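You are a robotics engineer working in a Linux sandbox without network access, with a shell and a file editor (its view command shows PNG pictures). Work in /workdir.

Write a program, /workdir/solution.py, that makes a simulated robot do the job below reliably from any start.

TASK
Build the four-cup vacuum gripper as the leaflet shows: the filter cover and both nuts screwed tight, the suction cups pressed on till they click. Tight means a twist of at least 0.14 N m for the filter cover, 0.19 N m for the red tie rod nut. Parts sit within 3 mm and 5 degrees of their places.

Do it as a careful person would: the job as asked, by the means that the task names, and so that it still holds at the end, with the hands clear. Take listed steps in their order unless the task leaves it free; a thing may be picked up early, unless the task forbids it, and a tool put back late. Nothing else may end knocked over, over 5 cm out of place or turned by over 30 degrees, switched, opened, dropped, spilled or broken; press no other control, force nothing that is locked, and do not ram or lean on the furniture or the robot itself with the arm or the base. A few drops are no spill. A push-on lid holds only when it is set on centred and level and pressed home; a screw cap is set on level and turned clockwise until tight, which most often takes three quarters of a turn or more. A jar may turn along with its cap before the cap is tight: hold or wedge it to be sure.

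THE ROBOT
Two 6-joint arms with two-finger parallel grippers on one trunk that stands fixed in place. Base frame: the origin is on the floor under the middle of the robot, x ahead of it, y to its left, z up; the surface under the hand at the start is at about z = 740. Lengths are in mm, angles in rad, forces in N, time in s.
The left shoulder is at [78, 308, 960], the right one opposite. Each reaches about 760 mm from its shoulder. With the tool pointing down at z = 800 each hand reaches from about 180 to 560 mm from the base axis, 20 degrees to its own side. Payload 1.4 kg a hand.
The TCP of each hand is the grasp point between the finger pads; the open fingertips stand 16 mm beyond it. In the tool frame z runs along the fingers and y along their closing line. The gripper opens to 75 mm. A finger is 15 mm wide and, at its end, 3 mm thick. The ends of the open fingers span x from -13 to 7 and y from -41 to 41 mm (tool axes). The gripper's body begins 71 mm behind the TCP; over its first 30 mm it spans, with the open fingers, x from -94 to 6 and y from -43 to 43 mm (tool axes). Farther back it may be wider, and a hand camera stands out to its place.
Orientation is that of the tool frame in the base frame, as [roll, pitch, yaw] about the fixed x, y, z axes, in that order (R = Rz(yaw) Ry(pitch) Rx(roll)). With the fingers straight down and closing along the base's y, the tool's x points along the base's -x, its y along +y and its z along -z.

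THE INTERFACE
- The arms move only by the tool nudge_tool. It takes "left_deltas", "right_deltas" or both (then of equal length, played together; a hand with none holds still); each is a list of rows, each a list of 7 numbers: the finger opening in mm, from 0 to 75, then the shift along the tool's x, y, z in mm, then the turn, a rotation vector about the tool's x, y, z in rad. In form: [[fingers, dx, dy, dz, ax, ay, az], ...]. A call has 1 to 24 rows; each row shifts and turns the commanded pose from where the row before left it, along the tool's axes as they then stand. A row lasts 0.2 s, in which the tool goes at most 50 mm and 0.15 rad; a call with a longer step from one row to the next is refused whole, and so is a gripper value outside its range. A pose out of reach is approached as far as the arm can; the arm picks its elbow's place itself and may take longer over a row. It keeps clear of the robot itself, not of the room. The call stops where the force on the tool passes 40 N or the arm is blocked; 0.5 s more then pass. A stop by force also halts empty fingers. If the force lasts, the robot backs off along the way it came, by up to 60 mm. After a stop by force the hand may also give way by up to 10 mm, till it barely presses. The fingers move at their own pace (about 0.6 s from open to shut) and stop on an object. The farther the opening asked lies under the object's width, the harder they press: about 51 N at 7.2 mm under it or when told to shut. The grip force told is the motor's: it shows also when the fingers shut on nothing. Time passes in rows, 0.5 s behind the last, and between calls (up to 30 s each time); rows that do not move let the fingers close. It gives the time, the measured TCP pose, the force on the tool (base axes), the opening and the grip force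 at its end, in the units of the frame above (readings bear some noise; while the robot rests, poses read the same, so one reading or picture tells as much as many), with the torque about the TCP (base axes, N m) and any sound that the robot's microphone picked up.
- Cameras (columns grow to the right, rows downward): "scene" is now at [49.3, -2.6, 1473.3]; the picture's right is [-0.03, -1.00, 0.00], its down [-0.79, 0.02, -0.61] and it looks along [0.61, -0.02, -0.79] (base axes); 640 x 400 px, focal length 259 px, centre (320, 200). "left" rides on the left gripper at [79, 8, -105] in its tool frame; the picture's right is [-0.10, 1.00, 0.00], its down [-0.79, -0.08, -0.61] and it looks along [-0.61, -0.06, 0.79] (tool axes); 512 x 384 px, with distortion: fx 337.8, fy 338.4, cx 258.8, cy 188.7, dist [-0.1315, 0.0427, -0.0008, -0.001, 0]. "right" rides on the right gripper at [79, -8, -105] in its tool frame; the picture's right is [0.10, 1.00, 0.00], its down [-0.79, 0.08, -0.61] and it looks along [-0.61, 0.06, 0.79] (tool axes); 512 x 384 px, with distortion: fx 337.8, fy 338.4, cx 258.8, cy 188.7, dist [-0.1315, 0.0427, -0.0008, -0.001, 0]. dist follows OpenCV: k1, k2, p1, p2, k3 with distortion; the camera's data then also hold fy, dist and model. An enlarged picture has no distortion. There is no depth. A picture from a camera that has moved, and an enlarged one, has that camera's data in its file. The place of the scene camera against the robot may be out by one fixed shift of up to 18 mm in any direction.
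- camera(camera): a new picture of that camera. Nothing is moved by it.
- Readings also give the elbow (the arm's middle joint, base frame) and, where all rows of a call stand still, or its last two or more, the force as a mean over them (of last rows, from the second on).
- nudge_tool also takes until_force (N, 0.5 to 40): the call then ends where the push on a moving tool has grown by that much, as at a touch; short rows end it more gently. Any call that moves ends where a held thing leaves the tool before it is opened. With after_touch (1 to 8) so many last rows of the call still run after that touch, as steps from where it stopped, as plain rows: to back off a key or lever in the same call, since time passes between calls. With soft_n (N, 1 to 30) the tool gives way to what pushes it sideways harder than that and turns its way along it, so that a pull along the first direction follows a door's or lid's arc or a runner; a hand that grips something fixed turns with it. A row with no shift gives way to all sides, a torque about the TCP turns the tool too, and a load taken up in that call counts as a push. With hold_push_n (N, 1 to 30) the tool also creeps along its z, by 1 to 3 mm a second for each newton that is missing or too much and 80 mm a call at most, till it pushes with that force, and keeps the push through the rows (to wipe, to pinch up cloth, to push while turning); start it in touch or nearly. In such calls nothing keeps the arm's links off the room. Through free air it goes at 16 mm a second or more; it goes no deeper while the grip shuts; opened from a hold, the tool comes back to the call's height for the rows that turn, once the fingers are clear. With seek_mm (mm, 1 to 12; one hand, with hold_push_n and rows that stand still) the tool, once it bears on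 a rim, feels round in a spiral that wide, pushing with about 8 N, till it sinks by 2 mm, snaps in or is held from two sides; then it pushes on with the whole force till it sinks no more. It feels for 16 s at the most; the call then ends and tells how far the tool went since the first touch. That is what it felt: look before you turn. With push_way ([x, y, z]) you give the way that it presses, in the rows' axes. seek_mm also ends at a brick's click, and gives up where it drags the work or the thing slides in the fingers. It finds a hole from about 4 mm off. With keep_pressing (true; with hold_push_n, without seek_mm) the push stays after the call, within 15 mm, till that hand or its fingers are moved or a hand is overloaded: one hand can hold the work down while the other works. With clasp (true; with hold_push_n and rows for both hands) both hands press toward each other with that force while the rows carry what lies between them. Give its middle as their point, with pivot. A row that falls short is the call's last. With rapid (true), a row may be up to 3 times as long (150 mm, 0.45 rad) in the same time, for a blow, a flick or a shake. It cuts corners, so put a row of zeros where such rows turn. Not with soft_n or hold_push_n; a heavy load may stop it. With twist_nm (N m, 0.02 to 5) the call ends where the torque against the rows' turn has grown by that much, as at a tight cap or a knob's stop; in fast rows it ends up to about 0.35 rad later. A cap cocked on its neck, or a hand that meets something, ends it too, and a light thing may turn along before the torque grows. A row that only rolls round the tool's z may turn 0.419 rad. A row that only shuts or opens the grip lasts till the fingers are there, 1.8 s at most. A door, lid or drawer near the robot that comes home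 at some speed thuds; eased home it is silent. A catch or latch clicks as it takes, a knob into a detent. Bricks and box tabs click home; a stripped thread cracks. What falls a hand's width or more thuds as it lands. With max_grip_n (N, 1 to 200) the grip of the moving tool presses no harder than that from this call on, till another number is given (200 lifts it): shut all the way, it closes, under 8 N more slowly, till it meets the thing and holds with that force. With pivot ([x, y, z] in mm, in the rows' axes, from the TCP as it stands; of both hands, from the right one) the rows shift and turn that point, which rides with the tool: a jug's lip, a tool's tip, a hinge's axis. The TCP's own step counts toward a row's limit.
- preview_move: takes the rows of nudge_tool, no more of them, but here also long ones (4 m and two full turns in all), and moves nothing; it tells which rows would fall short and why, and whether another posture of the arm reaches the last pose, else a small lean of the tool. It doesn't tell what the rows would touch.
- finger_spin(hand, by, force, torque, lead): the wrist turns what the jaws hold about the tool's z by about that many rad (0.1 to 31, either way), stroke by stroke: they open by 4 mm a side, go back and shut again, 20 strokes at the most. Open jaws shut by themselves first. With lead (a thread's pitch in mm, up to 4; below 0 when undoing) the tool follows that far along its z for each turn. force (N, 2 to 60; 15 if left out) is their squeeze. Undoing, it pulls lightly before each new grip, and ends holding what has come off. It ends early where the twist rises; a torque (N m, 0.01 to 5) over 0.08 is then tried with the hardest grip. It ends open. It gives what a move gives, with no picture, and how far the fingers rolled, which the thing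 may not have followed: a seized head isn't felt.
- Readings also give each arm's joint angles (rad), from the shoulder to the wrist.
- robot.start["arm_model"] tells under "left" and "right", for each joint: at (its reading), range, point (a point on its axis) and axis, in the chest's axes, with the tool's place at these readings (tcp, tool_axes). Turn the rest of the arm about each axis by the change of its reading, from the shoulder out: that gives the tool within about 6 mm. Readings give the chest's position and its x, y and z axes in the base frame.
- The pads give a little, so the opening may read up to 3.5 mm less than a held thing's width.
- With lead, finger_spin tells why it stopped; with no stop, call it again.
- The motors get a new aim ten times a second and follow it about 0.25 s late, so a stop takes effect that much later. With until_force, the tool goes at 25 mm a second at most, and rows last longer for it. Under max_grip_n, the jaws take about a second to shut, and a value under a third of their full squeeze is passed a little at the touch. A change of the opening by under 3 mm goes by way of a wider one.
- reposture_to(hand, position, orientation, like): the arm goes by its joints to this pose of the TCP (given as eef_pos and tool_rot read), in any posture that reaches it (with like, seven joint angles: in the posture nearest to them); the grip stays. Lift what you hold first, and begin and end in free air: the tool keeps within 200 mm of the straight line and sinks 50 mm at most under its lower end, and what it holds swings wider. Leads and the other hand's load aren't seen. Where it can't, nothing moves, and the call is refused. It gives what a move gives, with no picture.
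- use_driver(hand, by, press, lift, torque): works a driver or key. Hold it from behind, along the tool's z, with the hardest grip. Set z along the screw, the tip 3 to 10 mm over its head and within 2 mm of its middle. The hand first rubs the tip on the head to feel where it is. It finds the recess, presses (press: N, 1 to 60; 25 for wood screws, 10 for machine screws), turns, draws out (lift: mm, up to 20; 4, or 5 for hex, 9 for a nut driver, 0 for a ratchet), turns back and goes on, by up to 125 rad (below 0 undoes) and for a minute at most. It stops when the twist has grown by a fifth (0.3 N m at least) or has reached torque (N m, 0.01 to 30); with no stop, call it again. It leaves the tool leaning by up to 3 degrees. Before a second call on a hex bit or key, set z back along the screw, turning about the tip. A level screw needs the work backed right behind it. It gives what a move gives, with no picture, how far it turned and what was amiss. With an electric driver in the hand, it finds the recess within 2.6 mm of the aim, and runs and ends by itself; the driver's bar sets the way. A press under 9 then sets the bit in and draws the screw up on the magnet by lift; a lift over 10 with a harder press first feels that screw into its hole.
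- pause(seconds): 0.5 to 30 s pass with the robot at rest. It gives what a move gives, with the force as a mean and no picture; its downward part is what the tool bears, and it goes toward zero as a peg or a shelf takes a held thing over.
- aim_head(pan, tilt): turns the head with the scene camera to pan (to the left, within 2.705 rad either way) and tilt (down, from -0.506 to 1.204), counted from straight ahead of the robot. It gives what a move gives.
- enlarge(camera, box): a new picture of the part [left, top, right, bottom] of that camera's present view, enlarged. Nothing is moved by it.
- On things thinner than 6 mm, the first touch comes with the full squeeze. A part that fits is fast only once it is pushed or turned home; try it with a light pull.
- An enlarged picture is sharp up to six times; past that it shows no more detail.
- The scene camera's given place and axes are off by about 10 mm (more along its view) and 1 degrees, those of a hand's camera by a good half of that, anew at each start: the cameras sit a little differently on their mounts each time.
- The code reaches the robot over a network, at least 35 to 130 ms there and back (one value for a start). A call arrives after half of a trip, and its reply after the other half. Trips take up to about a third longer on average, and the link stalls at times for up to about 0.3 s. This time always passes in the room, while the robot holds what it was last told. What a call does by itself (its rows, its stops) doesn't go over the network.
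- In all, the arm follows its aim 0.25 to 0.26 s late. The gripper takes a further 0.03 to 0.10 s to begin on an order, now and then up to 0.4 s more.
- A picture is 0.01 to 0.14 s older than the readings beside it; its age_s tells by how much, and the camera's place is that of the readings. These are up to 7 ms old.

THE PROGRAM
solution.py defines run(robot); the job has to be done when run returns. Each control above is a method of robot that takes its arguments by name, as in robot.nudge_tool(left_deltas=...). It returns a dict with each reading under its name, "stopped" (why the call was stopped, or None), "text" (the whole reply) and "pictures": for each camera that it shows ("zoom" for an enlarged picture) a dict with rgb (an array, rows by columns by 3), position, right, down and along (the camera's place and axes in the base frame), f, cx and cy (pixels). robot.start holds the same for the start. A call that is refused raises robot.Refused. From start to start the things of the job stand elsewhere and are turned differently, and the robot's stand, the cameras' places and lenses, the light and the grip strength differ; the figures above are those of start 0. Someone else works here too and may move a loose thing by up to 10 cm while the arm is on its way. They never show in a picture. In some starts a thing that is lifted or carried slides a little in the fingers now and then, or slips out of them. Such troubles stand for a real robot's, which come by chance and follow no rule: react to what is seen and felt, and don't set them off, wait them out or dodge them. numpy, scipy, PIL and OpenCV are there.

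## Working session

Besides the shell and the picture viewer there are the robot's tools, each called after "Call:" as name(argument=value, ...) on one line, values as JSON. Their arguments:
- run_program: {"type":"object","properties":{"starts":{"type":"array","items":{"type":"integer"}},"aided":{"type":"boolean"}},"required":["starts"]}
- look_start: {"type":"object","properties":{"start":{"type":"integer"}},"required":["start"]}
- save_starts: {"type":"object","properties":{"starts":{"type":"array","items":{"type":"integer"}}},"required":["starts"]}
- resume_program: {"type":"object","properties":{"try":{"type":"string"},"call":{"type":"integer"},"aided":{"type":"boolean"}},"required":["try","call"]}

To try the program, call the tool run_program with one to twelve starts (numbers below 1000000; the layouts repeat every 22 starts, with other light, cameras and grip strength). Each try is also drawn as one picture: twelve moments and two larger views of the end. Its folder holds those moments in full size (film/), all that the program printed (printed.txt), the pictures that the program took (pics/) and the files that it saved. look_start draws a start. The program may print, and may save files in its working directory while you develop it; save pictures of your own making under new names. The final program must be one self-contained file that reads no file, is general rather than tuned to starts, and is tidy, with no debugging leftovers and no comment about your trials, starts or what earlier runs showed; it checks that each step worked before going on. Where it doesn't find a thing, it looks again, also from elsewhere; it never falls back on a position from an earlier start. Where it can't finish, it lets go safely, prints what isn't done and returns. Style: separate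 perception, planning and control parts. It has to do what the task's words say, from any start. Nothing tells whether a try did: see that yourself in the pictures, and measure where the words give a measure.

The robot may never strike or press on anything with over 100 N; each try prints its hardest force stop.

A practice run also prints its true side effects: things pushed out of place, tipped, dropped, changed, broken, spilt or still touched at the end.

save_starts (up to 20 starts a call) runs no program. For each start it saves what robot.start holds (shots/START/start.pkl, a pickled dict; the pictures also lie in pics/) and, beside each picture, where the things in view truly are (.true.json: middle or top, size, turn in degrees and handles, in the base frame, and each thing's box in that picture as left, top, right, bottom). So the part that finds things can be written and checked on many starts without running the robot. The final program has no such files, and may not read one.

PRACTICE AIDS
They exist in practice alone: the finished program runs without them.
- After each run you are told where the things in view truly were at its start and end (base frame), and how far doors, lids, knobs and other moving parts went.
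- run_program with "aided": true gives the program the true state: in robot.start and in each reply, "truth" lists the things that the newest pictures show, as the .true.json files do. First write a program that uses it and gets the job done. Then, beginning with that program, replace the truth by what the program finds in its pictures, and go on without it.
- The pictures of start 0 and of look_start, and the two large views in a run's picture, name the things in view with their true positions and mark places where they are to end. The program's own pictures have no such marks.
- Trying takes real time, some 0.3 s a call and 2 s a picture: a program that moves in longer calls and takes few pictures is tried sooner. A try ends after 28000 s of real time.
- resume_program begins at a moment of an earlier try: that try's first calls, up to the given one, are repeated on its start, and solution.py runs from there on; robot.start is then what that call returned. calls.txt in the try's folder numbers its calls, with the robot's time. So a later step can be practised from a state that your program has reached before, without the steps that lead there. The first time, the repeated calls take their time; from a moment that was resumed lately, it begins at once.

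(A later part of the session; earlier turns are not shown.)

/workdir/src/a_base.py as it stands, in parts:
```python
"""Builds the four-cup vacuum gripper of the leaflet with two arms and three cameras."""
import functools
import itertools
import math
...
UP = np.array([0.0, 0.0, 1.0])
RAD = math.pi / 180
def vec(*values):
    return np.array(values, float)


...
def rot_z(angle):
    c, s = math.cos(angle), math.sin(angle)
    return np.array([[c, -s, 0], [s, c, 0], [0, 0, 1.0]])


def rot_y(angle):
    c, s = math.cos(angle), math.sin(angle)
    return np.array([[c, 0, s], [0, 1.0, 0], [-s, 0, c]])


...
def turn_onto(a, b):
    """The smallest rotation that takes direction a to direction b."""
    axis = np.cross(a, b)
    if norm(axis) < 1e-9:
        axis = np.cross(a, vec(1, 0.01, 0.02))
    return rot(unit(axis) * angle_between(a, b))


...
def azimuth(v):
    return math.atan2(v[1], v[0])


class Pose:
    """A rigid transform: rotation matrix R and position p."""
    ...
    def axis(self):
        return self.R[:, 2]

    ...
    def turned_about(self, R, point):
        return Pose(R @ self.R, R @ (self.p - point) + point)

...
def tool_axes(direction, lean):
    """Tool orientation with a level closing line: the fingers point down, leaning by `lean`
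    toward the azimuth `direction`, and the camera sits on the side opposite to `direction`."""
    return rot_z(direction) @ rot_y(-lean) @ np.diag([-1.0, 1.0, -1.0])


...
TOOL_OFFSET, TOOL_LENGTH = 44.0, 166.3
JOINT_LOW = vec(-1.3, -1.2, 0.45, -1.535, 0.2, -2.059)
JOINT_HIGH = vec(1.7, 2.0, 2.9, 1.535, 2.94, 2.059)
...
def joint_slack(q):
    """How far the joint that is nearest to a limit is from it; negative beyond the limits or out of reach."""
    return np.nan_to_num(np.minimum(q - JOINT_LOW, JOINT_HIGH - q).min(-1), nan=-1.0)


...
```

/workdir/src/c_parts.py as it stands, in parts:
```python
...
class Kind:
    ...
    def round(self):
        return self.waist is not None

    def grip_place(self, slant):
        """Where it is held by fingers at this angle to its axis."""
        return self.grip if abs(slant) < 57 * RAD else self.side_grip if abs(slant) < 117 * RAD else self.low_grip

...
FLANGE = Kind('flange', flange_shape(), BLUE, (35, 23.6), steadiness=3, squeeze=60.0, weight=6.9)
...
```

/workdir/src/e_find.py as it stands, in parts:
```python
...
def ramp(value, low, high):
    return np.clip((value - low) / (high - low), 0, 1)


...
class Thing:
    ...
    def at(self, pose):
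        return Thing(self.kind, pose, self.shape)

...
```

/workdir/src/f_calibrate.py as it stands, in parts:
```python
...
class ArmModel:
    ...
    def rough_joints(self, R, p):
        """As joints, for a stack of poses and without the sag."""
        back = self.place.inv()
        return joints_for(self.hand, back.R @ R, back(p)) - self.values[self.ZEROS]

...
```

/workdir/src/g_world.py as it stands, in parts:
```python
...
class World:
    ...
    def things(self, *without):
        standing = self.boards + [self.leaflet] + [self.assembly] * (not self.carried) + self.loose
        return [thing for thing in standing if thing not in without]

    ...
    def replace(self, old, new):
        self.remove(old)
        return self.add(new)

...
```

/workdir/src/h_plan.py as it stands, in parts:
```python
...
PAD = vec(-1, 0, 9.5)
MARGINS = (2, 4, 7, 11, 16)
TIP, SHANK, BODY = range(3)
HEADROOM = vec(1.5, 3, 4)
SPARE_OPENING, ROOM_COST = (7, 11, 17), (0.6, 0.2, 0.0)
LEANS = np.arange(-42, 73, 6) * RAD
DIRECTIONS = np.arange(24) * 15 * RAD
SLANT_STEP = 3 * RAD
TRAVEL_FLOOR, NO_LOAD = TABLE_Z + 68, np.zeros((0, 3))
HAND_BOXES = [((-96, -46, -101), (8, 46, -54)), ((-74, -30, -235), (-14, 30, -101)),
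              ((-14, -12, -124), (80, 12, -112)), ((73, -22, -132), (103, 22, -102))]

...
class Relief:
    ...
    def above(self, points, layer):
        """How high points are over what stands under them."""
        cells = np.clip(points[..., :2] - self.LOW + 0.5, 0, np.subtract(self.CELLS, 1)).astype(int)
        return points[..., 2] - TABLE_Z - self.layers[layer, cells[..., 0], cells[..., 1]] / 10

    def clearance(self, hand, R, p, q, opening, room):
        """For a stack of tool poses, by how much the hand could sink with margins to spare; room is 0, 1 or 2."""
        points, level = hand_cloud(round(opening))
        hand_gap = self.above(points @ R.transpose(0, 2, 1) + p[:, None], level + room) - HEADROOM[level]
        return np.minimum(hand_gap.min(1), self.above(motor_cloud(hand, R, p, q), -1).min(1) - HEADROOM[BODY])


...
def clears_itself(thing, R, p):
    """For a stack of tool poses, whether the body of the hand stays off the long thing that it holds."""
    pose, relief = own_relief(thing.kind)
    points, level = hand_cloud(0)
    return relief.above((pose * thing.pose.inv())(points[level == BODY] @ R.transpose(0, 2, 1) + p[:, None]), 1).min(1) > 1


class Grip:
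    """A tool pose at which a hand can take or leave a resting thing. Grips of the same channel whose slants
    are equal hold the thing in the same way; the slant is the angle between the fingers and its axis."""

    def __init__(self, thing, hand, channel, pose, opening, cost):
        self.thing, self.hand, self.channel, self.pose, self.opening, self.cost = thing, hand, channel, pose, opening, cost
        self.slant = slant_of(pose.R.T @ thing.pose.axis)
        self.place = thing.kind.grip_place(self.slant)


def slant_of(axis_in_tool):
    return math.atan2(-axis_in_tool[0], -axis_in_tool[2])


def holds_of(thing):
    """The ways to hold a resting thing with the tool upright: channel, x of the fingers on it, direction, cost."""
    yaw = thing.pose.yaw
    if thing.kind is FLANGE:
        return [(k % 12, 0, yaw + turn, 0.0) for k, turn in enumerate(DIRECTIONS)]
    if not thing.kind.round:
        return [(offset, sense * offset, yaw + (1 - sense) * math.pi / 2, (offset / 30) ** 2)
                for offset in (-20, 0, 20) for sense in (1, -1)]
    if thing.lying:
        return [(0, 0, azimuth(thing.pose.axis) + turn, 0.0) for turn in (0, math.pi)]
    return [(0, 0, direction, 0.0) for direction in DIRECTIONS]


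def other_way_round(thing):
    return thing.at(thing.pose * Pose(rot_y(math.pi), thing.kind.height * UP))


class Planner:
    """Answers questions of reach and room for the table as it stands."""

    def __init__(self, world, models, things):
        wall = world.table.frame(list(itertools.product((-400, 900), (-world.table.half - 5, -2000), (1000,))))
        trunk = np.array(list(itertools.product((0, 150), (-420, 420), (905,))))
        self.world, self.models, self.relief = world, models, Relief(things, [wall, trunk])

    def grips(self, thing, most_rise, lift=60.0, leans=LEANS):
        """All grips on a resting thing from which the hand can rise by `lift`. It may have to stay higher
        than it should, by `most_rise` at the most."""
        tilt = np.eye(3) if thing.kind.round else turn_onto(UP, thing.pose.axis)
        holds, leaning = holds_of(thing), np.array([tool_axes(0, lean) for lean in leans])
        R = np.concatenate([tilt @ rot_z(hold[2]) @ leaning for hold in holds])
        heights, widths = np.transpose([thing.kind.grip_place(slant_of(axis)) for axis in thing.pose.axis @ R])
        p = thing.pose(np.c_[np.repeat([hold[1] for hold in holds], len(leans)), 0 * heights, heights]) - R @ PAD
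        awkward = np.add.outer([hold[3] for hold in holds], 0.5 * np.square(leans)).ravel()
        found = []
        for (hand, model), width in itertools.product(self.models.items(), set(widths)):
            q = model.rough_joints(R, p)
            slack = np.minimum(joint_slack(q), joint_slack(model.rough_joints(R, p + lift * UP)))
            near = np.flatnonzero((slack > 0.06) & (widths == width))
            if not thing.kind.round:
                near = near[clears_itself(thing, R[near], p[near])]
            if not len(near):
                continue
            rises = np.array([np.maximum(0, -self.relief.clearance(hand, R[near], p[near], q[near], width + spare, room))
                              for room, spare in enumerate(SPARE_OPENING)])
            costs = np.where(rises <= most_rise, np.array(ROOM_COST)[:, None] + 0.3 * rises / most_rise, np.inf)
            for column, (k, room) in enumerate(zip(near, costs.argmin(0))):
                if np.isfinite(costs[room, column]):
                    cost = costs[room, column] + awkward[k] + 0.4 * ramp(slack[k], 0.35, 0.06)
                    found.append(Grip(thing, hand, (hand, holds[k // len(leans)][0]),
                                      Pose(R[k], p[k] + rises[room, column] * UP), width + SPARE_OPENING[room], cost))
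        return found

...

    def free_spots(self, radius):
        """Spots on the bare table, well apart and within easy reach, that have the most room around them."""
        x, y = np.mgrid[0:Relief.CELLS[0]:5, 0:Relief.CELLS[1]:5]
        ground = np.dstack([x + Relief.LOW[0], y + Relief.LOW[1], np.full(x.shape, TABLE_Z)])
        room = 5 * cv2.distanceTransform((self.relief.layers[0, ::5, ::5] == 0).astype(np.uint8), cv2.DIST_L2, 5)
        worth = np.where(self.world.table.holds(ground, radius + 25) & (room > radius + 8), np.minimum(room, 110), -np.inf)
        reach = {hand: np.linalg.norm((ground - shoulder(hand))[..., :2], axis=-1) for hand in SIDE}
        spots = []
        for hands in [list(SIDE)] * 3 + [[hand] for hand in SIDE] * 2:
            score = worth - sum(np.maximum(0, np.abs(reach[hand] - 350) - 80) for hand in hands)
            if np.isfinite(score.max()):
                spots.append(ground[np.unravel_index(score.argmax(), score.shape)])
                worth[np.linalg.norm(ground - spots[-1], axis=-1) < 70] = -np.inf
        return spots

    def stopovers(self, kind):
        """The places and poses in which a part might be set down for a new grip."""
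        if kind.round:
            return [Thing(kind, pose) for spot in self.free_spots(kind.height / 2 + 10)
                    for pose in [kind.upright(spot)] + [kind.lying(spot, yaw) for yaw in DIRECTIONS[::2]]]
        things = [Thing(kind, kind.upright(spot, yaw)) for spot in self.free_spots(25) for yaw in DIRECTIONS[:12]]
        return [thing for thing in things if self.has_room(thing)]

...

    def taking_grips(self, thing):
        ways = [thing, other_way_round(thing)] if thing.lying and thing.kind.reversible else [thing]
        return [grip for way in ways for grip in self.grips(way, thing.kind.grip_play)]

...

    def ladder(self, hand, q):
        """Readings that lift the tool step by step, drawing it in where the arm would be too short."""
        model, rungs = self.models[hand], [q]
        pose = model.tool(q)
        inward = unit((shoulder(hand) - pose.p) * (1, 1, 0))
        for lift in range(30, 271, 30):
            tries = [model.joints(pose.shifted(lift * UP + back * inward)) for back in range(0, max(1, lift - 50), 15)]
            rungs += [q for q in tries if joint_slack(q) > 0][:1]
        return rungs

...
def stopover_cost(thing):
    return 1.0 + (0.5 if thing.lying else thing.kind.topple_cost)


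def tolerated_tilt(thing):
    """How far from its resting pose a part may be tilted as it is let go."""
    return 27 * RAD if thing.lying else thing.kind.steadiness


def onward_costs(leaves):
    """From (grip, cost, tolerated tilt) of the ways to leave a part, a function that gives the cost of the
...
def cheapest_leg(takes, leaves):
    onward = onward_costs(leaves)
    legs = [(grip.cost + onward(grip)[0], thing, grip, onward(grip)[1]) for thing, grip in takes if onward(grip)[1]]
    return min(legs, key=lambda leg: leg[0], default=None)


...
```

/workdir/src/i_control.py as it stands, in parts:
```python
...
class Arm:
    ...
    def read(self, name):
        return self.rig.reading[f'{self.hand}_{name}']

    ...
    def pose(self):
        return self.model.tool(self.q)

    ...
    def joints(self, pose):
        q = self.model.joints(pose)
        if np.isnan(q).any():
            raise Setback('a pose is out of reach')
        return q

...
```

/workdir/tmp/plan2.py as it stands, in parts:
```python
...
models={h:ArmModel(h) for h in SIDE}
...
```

View /workdir/tmp/a.png

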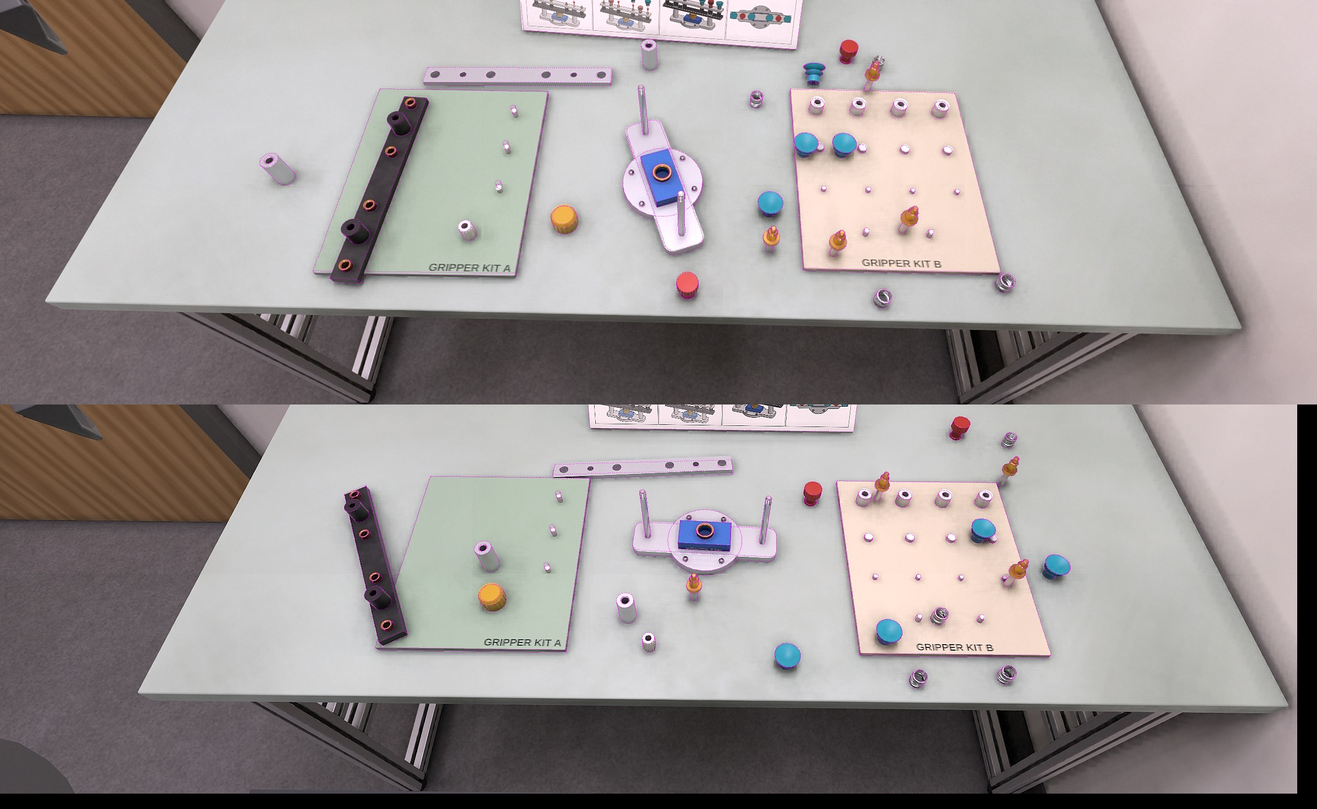

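Call:
resume_program(try="016_start5", call=224, aided=true)

```text
start 5: the program ran to its end; ended at 471 s after 31 calls; force stops 0; side effects: none; picture: runs/020_start5/film.png
truly, at the start (base frame, mm): gripper flange middle [432.0, -20.0, 796.0], turned -89.0 degrees; filter element middle [293.0, 40.0, 753.0], turned -61.0 degrees; spacer tube middle [568.0, 65.0, 762.0], turned -19.0 degrees; spacer tube middle [267.0, -33.0, 762.0], turned 58.0 degrees; carrier bar middle [442.0, 370.0, 766.0], turned -5.0 degrees; keeper bar middle [351.0, 262.0, 752.0], turned -176.0 degrees; coil spring middle [499.0, -557.0, 750.0], turned 86.0 degrees; cup plunger middle [440.0, -349.0, 778.0], turned -173.0 degrees; coil spring middle [656.0, -362.0, 750.0], turned -56.0 degrees; cup plunger middle [361.0, -456.0, 778.0], turned 18.0 degrees; coil spring middle [530.0, -410.0, 758.0], turned -141.0 degrees; cup plunger middle [591.0, -122.0, 770.0], turned 58.0 degrees; coil spring middle [224.0, -428.0, 750.0], turned 102.0 degrees; cup plunger middle [632.0, -495.0, 770.0], turned 18.0 degrees; filter cover middle [326.0, 96.0, 752.0], turned 53.0 degrees; red tie rod nut middle [275.0, -291.0, 763.0], turned 76.0 degrees
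truly, at the end (base frame, mm): gripper flange middle [394.0, 43.0, 796.0], turned -91.0 degrees; spacer tube middle [568.0, 65.0, 762.0], turned -19.0 degrees; spacer tube middle [267.0, -33.0, 762.0], turned 58.0 degrees; carrier bar middle [442.0, 370.0, 766.0], turned -5.0 degrees; keeper bar middle [351.0, 262.0, 752.0], turned -176.0 degrees; filter cover middle [394.0, 43.0, 780.0], turned -99.0 degrees; red tie rod nut middle [275.0, -291.0, 763.0], turned 76.0 degrees; red tie rod nut middle [395.0, -181.0, 755.0], turned 77.0 degrees; suction cup middle [450.0, -183.0, 752.0], turned -9.0 degrees; suction cup middle [327.0, -134.0, 752.0], turned -93.0 degrees; leaflet middle [739.0, -38.0, 873.0], turned -87.0 degrees; parts board middle [399.0, 290.0, 751.0], turned -107.0 degrees; parts board middle [397.0, -355.0, 754.0], turned -90.0 degrees
```

```bash
cd /workdir; cat runs/020_start5/log.txt | cut -c1-200; cat runs/020_start5/printed.txt | tail -5
```

```text
[224 0s] (550, -10, 0.5343954767544137)
[224 0s] lean 36 model lowest: tips -16.470983423754 body 21.97785244011991
[229 427s]   aim 25.5 z 25.9 lean 36.2 0.4
[230 428s]   aim 19.5 z 19.4 lean 36.2 0.7
[231 430s]   aim 13.5 z 16.8 lean 36.2 3.3
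[232 431s]   aim 7.5 z 16.2 lean 36.2 4.8
[233 432s]   aim 1.5 z 15.7 lean 36.2 8.8
[234 435s] lean 54 model lowest: tips -14.258666002929255 body -23.374654686787323
[238 442s]   aim 32.4 z 32.3 lean 53.7 0.3
[239 444s]   aim 26.4 z 26.8 lean 53.7 0.9
[240 445s]   aim 20.4 z 19.9 lean 53.6 -0.6
[241 447s]   aim 14.4 z 14.1 lean 53.6 0.8
[242 448s]   aim 8.4 z 12.9 lean 54.2 3.4
[243 450s]   aim 2.4 z 12.7 lean 54.8 4.4
[244 453s] lean 63 model lowest: tips -12.609887140962956 body -45.46664101796811
[248 459s]   aim 54.5 z 52.3 lean 62.4 0.0
[249 461s]   aim 48.5 z 46.3 lean 62.5 0.5
[250 462s]   aim 42.5 z 40.2 lean 62.5 0.1
[251 464s]   aim 36.5 z 34.2 lean 62.4 -0.3
[252 465s]   aim 30.5 z 32.6 lean 62.2 6.3
[253 466s]   aim 24.5 z 31.4 lean 62.0 11.3
[254 468s]   aim 18.5 z 31.0 lean 61.9 17.0
```

```bash
cd /workdir && python3 - <<'EOF'
def sub(f,a,b,n=1):
    s=open(f).read(); assert a in s,(f,a); open(f,'w').write(s.replace(a,b) if n==0 else s.replace(a,b,n))
def cut(f,a,b,new):
    s=open(f).read(); i=s.index(a); j=s.index(b,i) if b else len(s); open(f,'w').write(s[:i]+new+s[j:])
sub('src/a_base.py',"JOINT_LOW = vec(-1.3, -1.2, 0.45,","JOINT_LOW = vec(-1.3, -1.2, 0.33,")
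f='src/h_plan.py'
sub(f,"((73, -22, -132), (103, 22, -102))]","((73, -22, -132), (92, 22, -103)), ((92, -22, -132), (102, 22, -122))]")
sub(f,"LEANS = np.arange(-42, 73, 6) * RAD\n","LEANS, FINE_LEANS = np.arange(-42, 73, 6) * RAD, np.arange(-42, 73, 3) * RAD\nSKEWS = np.arange(-45, 46, 15) * RAD\n")
cut(f,"class Grip:","class Planner:",'''class Grip:
    """A tool pose at which a hand can take or leave a resting thing. Grips of the same channel whose slants
    are equal hold the thing in the same way; the slant is the angle between the fingers and its axis."""

    def __init__(self, thing, hand, channel, pose, opening, cost):
        self.thing, self.hand, self.channel, self.pose, self.opening, self.cost = thing, hand, channel, pose, opening, cost
        self.slant = slant_of(pose.R.T @ thing.pose.axis)
        self.place = thing.kind.grip_place(self.slant)


def slant_of(axis_in_tool):
    return math.atan2(-axis_in_tool[0], -axis_in_tool[2])


class Hold:
    """A way to hold a resting thing with the tool upright: the x of the fingers on the thing, their direction,
    and the skew by which they turn the thing as they close."""

    def __init__(self, channel, x, direction, skew=0.0):
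        self.channel, self.x, self.direction, self.skew = channel, x, direction + skew, skew
        self.cost = min((x / 30) ** 2, abs(x) / 40) + 2 * abs(skew)


def holds_of(thing, daring):
    """The ways to hold a resting thing; the daring ones are far off its middle or askew."""
    yaw, skews = thing.pose.yaw, SKEWS if daring else [0.0]
    if thing.kind is FLANGE:
        return [Hold(k % 12, 0, yaw + turn) for k, turn in enumerate(DIRECTIONS)]
    if not thing.kind.round:
        return [Hold(offset, sense * offset, yaw + (1 - sense) * math.pi / 2, skew)
                for offset in (range(-100, 101, 20) if daring else (-20, 0, 20)) for sense in (1, -1) for skew in skews]
    if thing.lying:
        return [Hold(0, 0, azimuth(thing.pose.axis) + turn, skew) for turn in (0, math.pi) for skew in skews]
    return [Hold(0, 0, direction) for direction in np.arange(0, 360, 5 if daring else 15) * RAD]


def other_way_round(thing):
    return thing.at(thing.pose * Pose(rot_y(math.pi), thing.kind.height * UP))


''')
cut(f,"    def grips(self","    def free_spots",'''    def grips(self, thing, most_rise, lift=60.0, leans=LEANS, daring=False):
        """All grips on a resting thing from which the hand can rise by `lift`. It may have to stay higher
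        than it should, by `most_rise` at the most."""
        tilt = np.eye(3) if thing.kind.round else turn_onto(UP, thing.pose.axis)
        holds = [hold for hold in holds_of(thing, daring) if self.can_swing(thing, hold)]
        leaning = np.array([tool_axes(0, lean) for lean in leans])
        R = np.concatenate([tilt @ rot_z(hold.direction) @ leaning for hold in holds])
        x, skews, awkward = np.repeat([(hold.x, abs(hold.skew), hold.cost) for hold in holds], len(leans), axis=0).T
        heights, widths = np.transpose([thing.kind.grip_place(slant_of(axis)) for axis in thing.pose.axis @ R])
        widths = np.round(widths / np.cos(skews) + 20 * np.tan(skews), 1)
        p = thing.pose(np.c_[x, 0 * x, heights]) - R @ PAD
        awkward = awkward + 0.5 * np.tile(np.square(leans), len(holds))
        found = []
        for hand, model in self.models.items():
            q = model.rough_joints(R, p)
            slack = np.minimum(joint_slack(q), joint_slack(model.rough_joints(R, p + lift * UP)))
            for width in set(widths):
                near = np.flatnonzero((slack > (0.02 if daring else 0.07)) & (widths == width))
                if not thing.kind.round:
                    near = near[clears_itself(thing, R[near], p[near])]
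                if not len(near):
                    continue
                openings = np.minimum(width + np.array(SPARE_OPENING), 75)
                rises = np.array([np.maximum(0, -self.relief.clearance(hand, R[near], p[near], q[near], opening, room))
                                  for room, opening in enumerate(openings)])
                costs = np.where(rises <= most_rise, np.array(ROOM_COST)[:, None] + 0.3 * rises / most_rise, np.inf)
                for k, room, cost, rise in zip(near, costs.argmin(0), costs.min(0), rises.T):
                    if np.isfinite(cost):
                        found.append(Grip(thing, hand, (hand, holds[k // len(leans)].channel), Pose(R[k], p[k] + rise[room] * UP),
                                          openings[room], cost + awkward[k] + 0.5 * ramp(slack[k], 0.4, 0.05)))
        return found

    def can_swing(self, thing, hold):
        """Whether a bar has room to turn as the fingers close on it askew."""
        if thing.kind.round or not hold.skew:
            return True
        spine, pivot = np.c_[np.arange(-135, 136, 5), np.zeros((55, 2))], thing.pose((hold.x, 0, 0))
        points = np.concatenate([thing.pose.turned_about(rot_z(share * hold.skew), pivot)(spine) for share in np.linspace(0, 1, 12)])
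        return self.world.table.holds(points).all() and self.relief.above(points, 0).min() > -2

    def rise(self, hand, pose, opening):
        """How much higher than at this pose the hand has to stay."""
        q = self.models[hand].joints(pose)
        if joint_slack(q) < -0.05:
            return math.inf
        return max(0.0, -self.relief.clearance(hand, pose.R[None], pose.p[None], q[None], opening, 0)[0])

    def turning_range(self, thing, hand):
        """An unbroken run of upright grips on a seated screw part, in clockwise order."""
        grips = {round(azimuth(-grip.pose.R[:, 0]) / DIRECTIONS[1]) % len(DIRECTIONS): grip
                 for grip in self.grips(thing, 2.0, 40.0, [0.0]) if grip.hand == hand}
        runs = [list(itertools.takewhile(bool, (grips.get((first - k) % len(DIRECTIONS)) for k in range(len(DIRECTIONS)))))
                for first in grips]
        run = max(runs, key=len, default=[])
        return run[max(0, len(run) - LONGEST_RUN) // 2:][:LONGEST_RUN]

    def seating_goals(self, seated, depth=0.0):
        """The grips with which a part can be put in its place, each with its cost and its tolerated tilt."""
        if seated.kind.torque:
            runs = [self.turning_range(seated, hand) for hand in self.models]
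            return [(run[0], 4 / (len(run) - 1), SLANT_STEP) for run in runs if len(run) >= 4]
        return [(grip, grip.cost + (grip.slant / (30 * RAD)) ** 2 * (seated.kind is not FLANGE), SLANT_STEP)
                for grip in self.grips(seated, seated.kind.free_fall, depth + 45)]

    def resting_goals(self, kind):
        """As seating_goals, for putting a part down anywhere out of the way."""
        return [(grip, grip.cost + stopover_cost(stop), tolerated_tilt(stop))
                for stop in self.stopovers(kind) for grip in self.grips(stop, kind.grip_play, daring=not kind.round)
                if grip.square]

''')
sub(f,"SLANT_STEP = 3 * RAD\n","SLANT_STEP, LONGEST_RUN = 3 * RAD, 10\n")
cut(f,"    def taking_grips","    def ladder",'''    def taking_grips(self, thing, daring=False):
        ways = [thing, other_way_round(thing)] if thing.lying and thing.kind.reversible else [thing]
        play, leans = (thing.kind.grip_play + 1.5, FINE_LEANS) if daring else (thing.kind.grip_play, LEANS)
        return [grip for way in ways for grip in self.grips(way, play, 60.0, leans, daring)]

    def transfer(self, things, goals):
        """The first leg of the cheapest way to bring one of the things to one of the goals, by way of
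        stopovers if need be: its cost, the thing, the grip that takes it and the grip that leaves it; or None."""
        def takes(daring):
            return [(thing, grip) for thing in things for grip in self.taking_grips(thing, daring)]

        plain = takes(False)
        best = cheapest_leg(plain, goals)
        if not goals or best and best[0] < 1.3 + min(goal[1] for goal in goals):
            return best
        rests, leaves = self.resting_goals(things[0].kind), goals
        for _ in range(3):
            onward, remaining = onward_costs(leaves), collections.defaultdict(lambda: math.inf)
            for grip, _, _ in rests:
                remaining[grip.thing] = min(remaining[grip.thing], grip.cost + onward(grip)[0])
            leaves = goals + [(grip, cost + remaining[grip.thing], tilt) for grip, cost, tilt in rests]
        return cheapest_leg(plain, leaves) or cheapest_leg(takes(True), leaves)

''')
sub('src/a_base.py',"import functools\n","import collections\nimport functools\n")
# holds: three levels
sub(f,'''def holds_of(thing, daring):
    """The ways to hold a resting thing; the daring ones are far off its middle or askew."""
    yaw, skews = thing.pose.yaw, SKEWS if daring else [0.0]''','''def holds_of(thing, daring):
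    """The ways to hold a resting thing: PLAIN ones, those OFF_MIDDLE too, or even ASKEW."""
    yaw, skews = thing.pose.yaw, SKEWS if daring == ASKEW else [0.0]''')
sub(f,"np.arange(0, 360, 5 if daring else 15)","np.arange(0, 360, 5 if daring == ASKEW else 15)")
sub(f,"TIP, SHANK, BODY = range(3)\n","TIP, SHANK, BODY = range(3)\nPLAIN, OFF_MIDDLE, ASKEW = range(3)\n")
sub(f,"leans=LEANS, daring=False):","leans=LEANS, daring=PLAIN):")
sub(f,"(0.02 if daring else 0.07)","(0.02 if daring == ASKEW else 0.07)")
sub(f,"""kind.grip_play, daring=not kind.round)
                if grip.square]""","""kind.grip_play, daring=OFF_MIDDLE)]""")
sub(f,"def taking_grips(self, thing, daring=False):","def taking_grips(self, thing, daring=PLAIN):")
sub(f,"plain = takes(False)","plain = takes(PLAIN)")
sub(f,"takes(True)","takes(ASKEW)")
EOF
sed -n '/def free_spots/,/def taking_grips/p' src/h_plan.py | head -5; cat tmp/plan2.py
```

```text
    def free_spots(self, radius):
        """Spots on the bare table, well apart and within easy reach, that have the most room around them."""
        x, y = np.mgrid[0:Relief.CELLS[0]:5, 0:Relief.CELLS[1]:5]
        ground = np.dstack([x + Relief.LOW[0], y + Relief.LOW[1], np.full(x.shape, TABLE_Z)])
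        room = 5 * cv2.distanceTransform((self.relief.layers[0, ::5, ::5] == 0).astype(np.uint8), cv2.DIST_L2, 5)
from tmp.scan import *
models={h:ArmModel(h) for h in SIDE}
for k in range(20):
    w=load_world(k); out=[]
    for t in w.loose+[w.assembly]:
        r=min((norm((t.middle-shoulder(h))[:2]),h) for h in SIDE)
        n=len(Planner(w,models,w.things(t)).taking_grips(t))
        if n==0 or r[0]>660:
            alone=len(Planner(w,models,[]).taking_grips(t))
            rel=wrap(2*((azimuth(t.pose.axis) if t.lying else t.pose.yaw)-azimuth(t.middle-shoulder(r[1]))))/2/RAD
            out.append(f"{t.kind.name[:4]}{'~' if t.lying else ''}{'v' if t.inverted else ''} {t.middle[:2].round()} r{r[0]:.0f} n{n}/{alone}"+(f" rel{rel:.0f}" if t.lying or not t.kind.round else ''))
    print(k,' | '.join(out))
```

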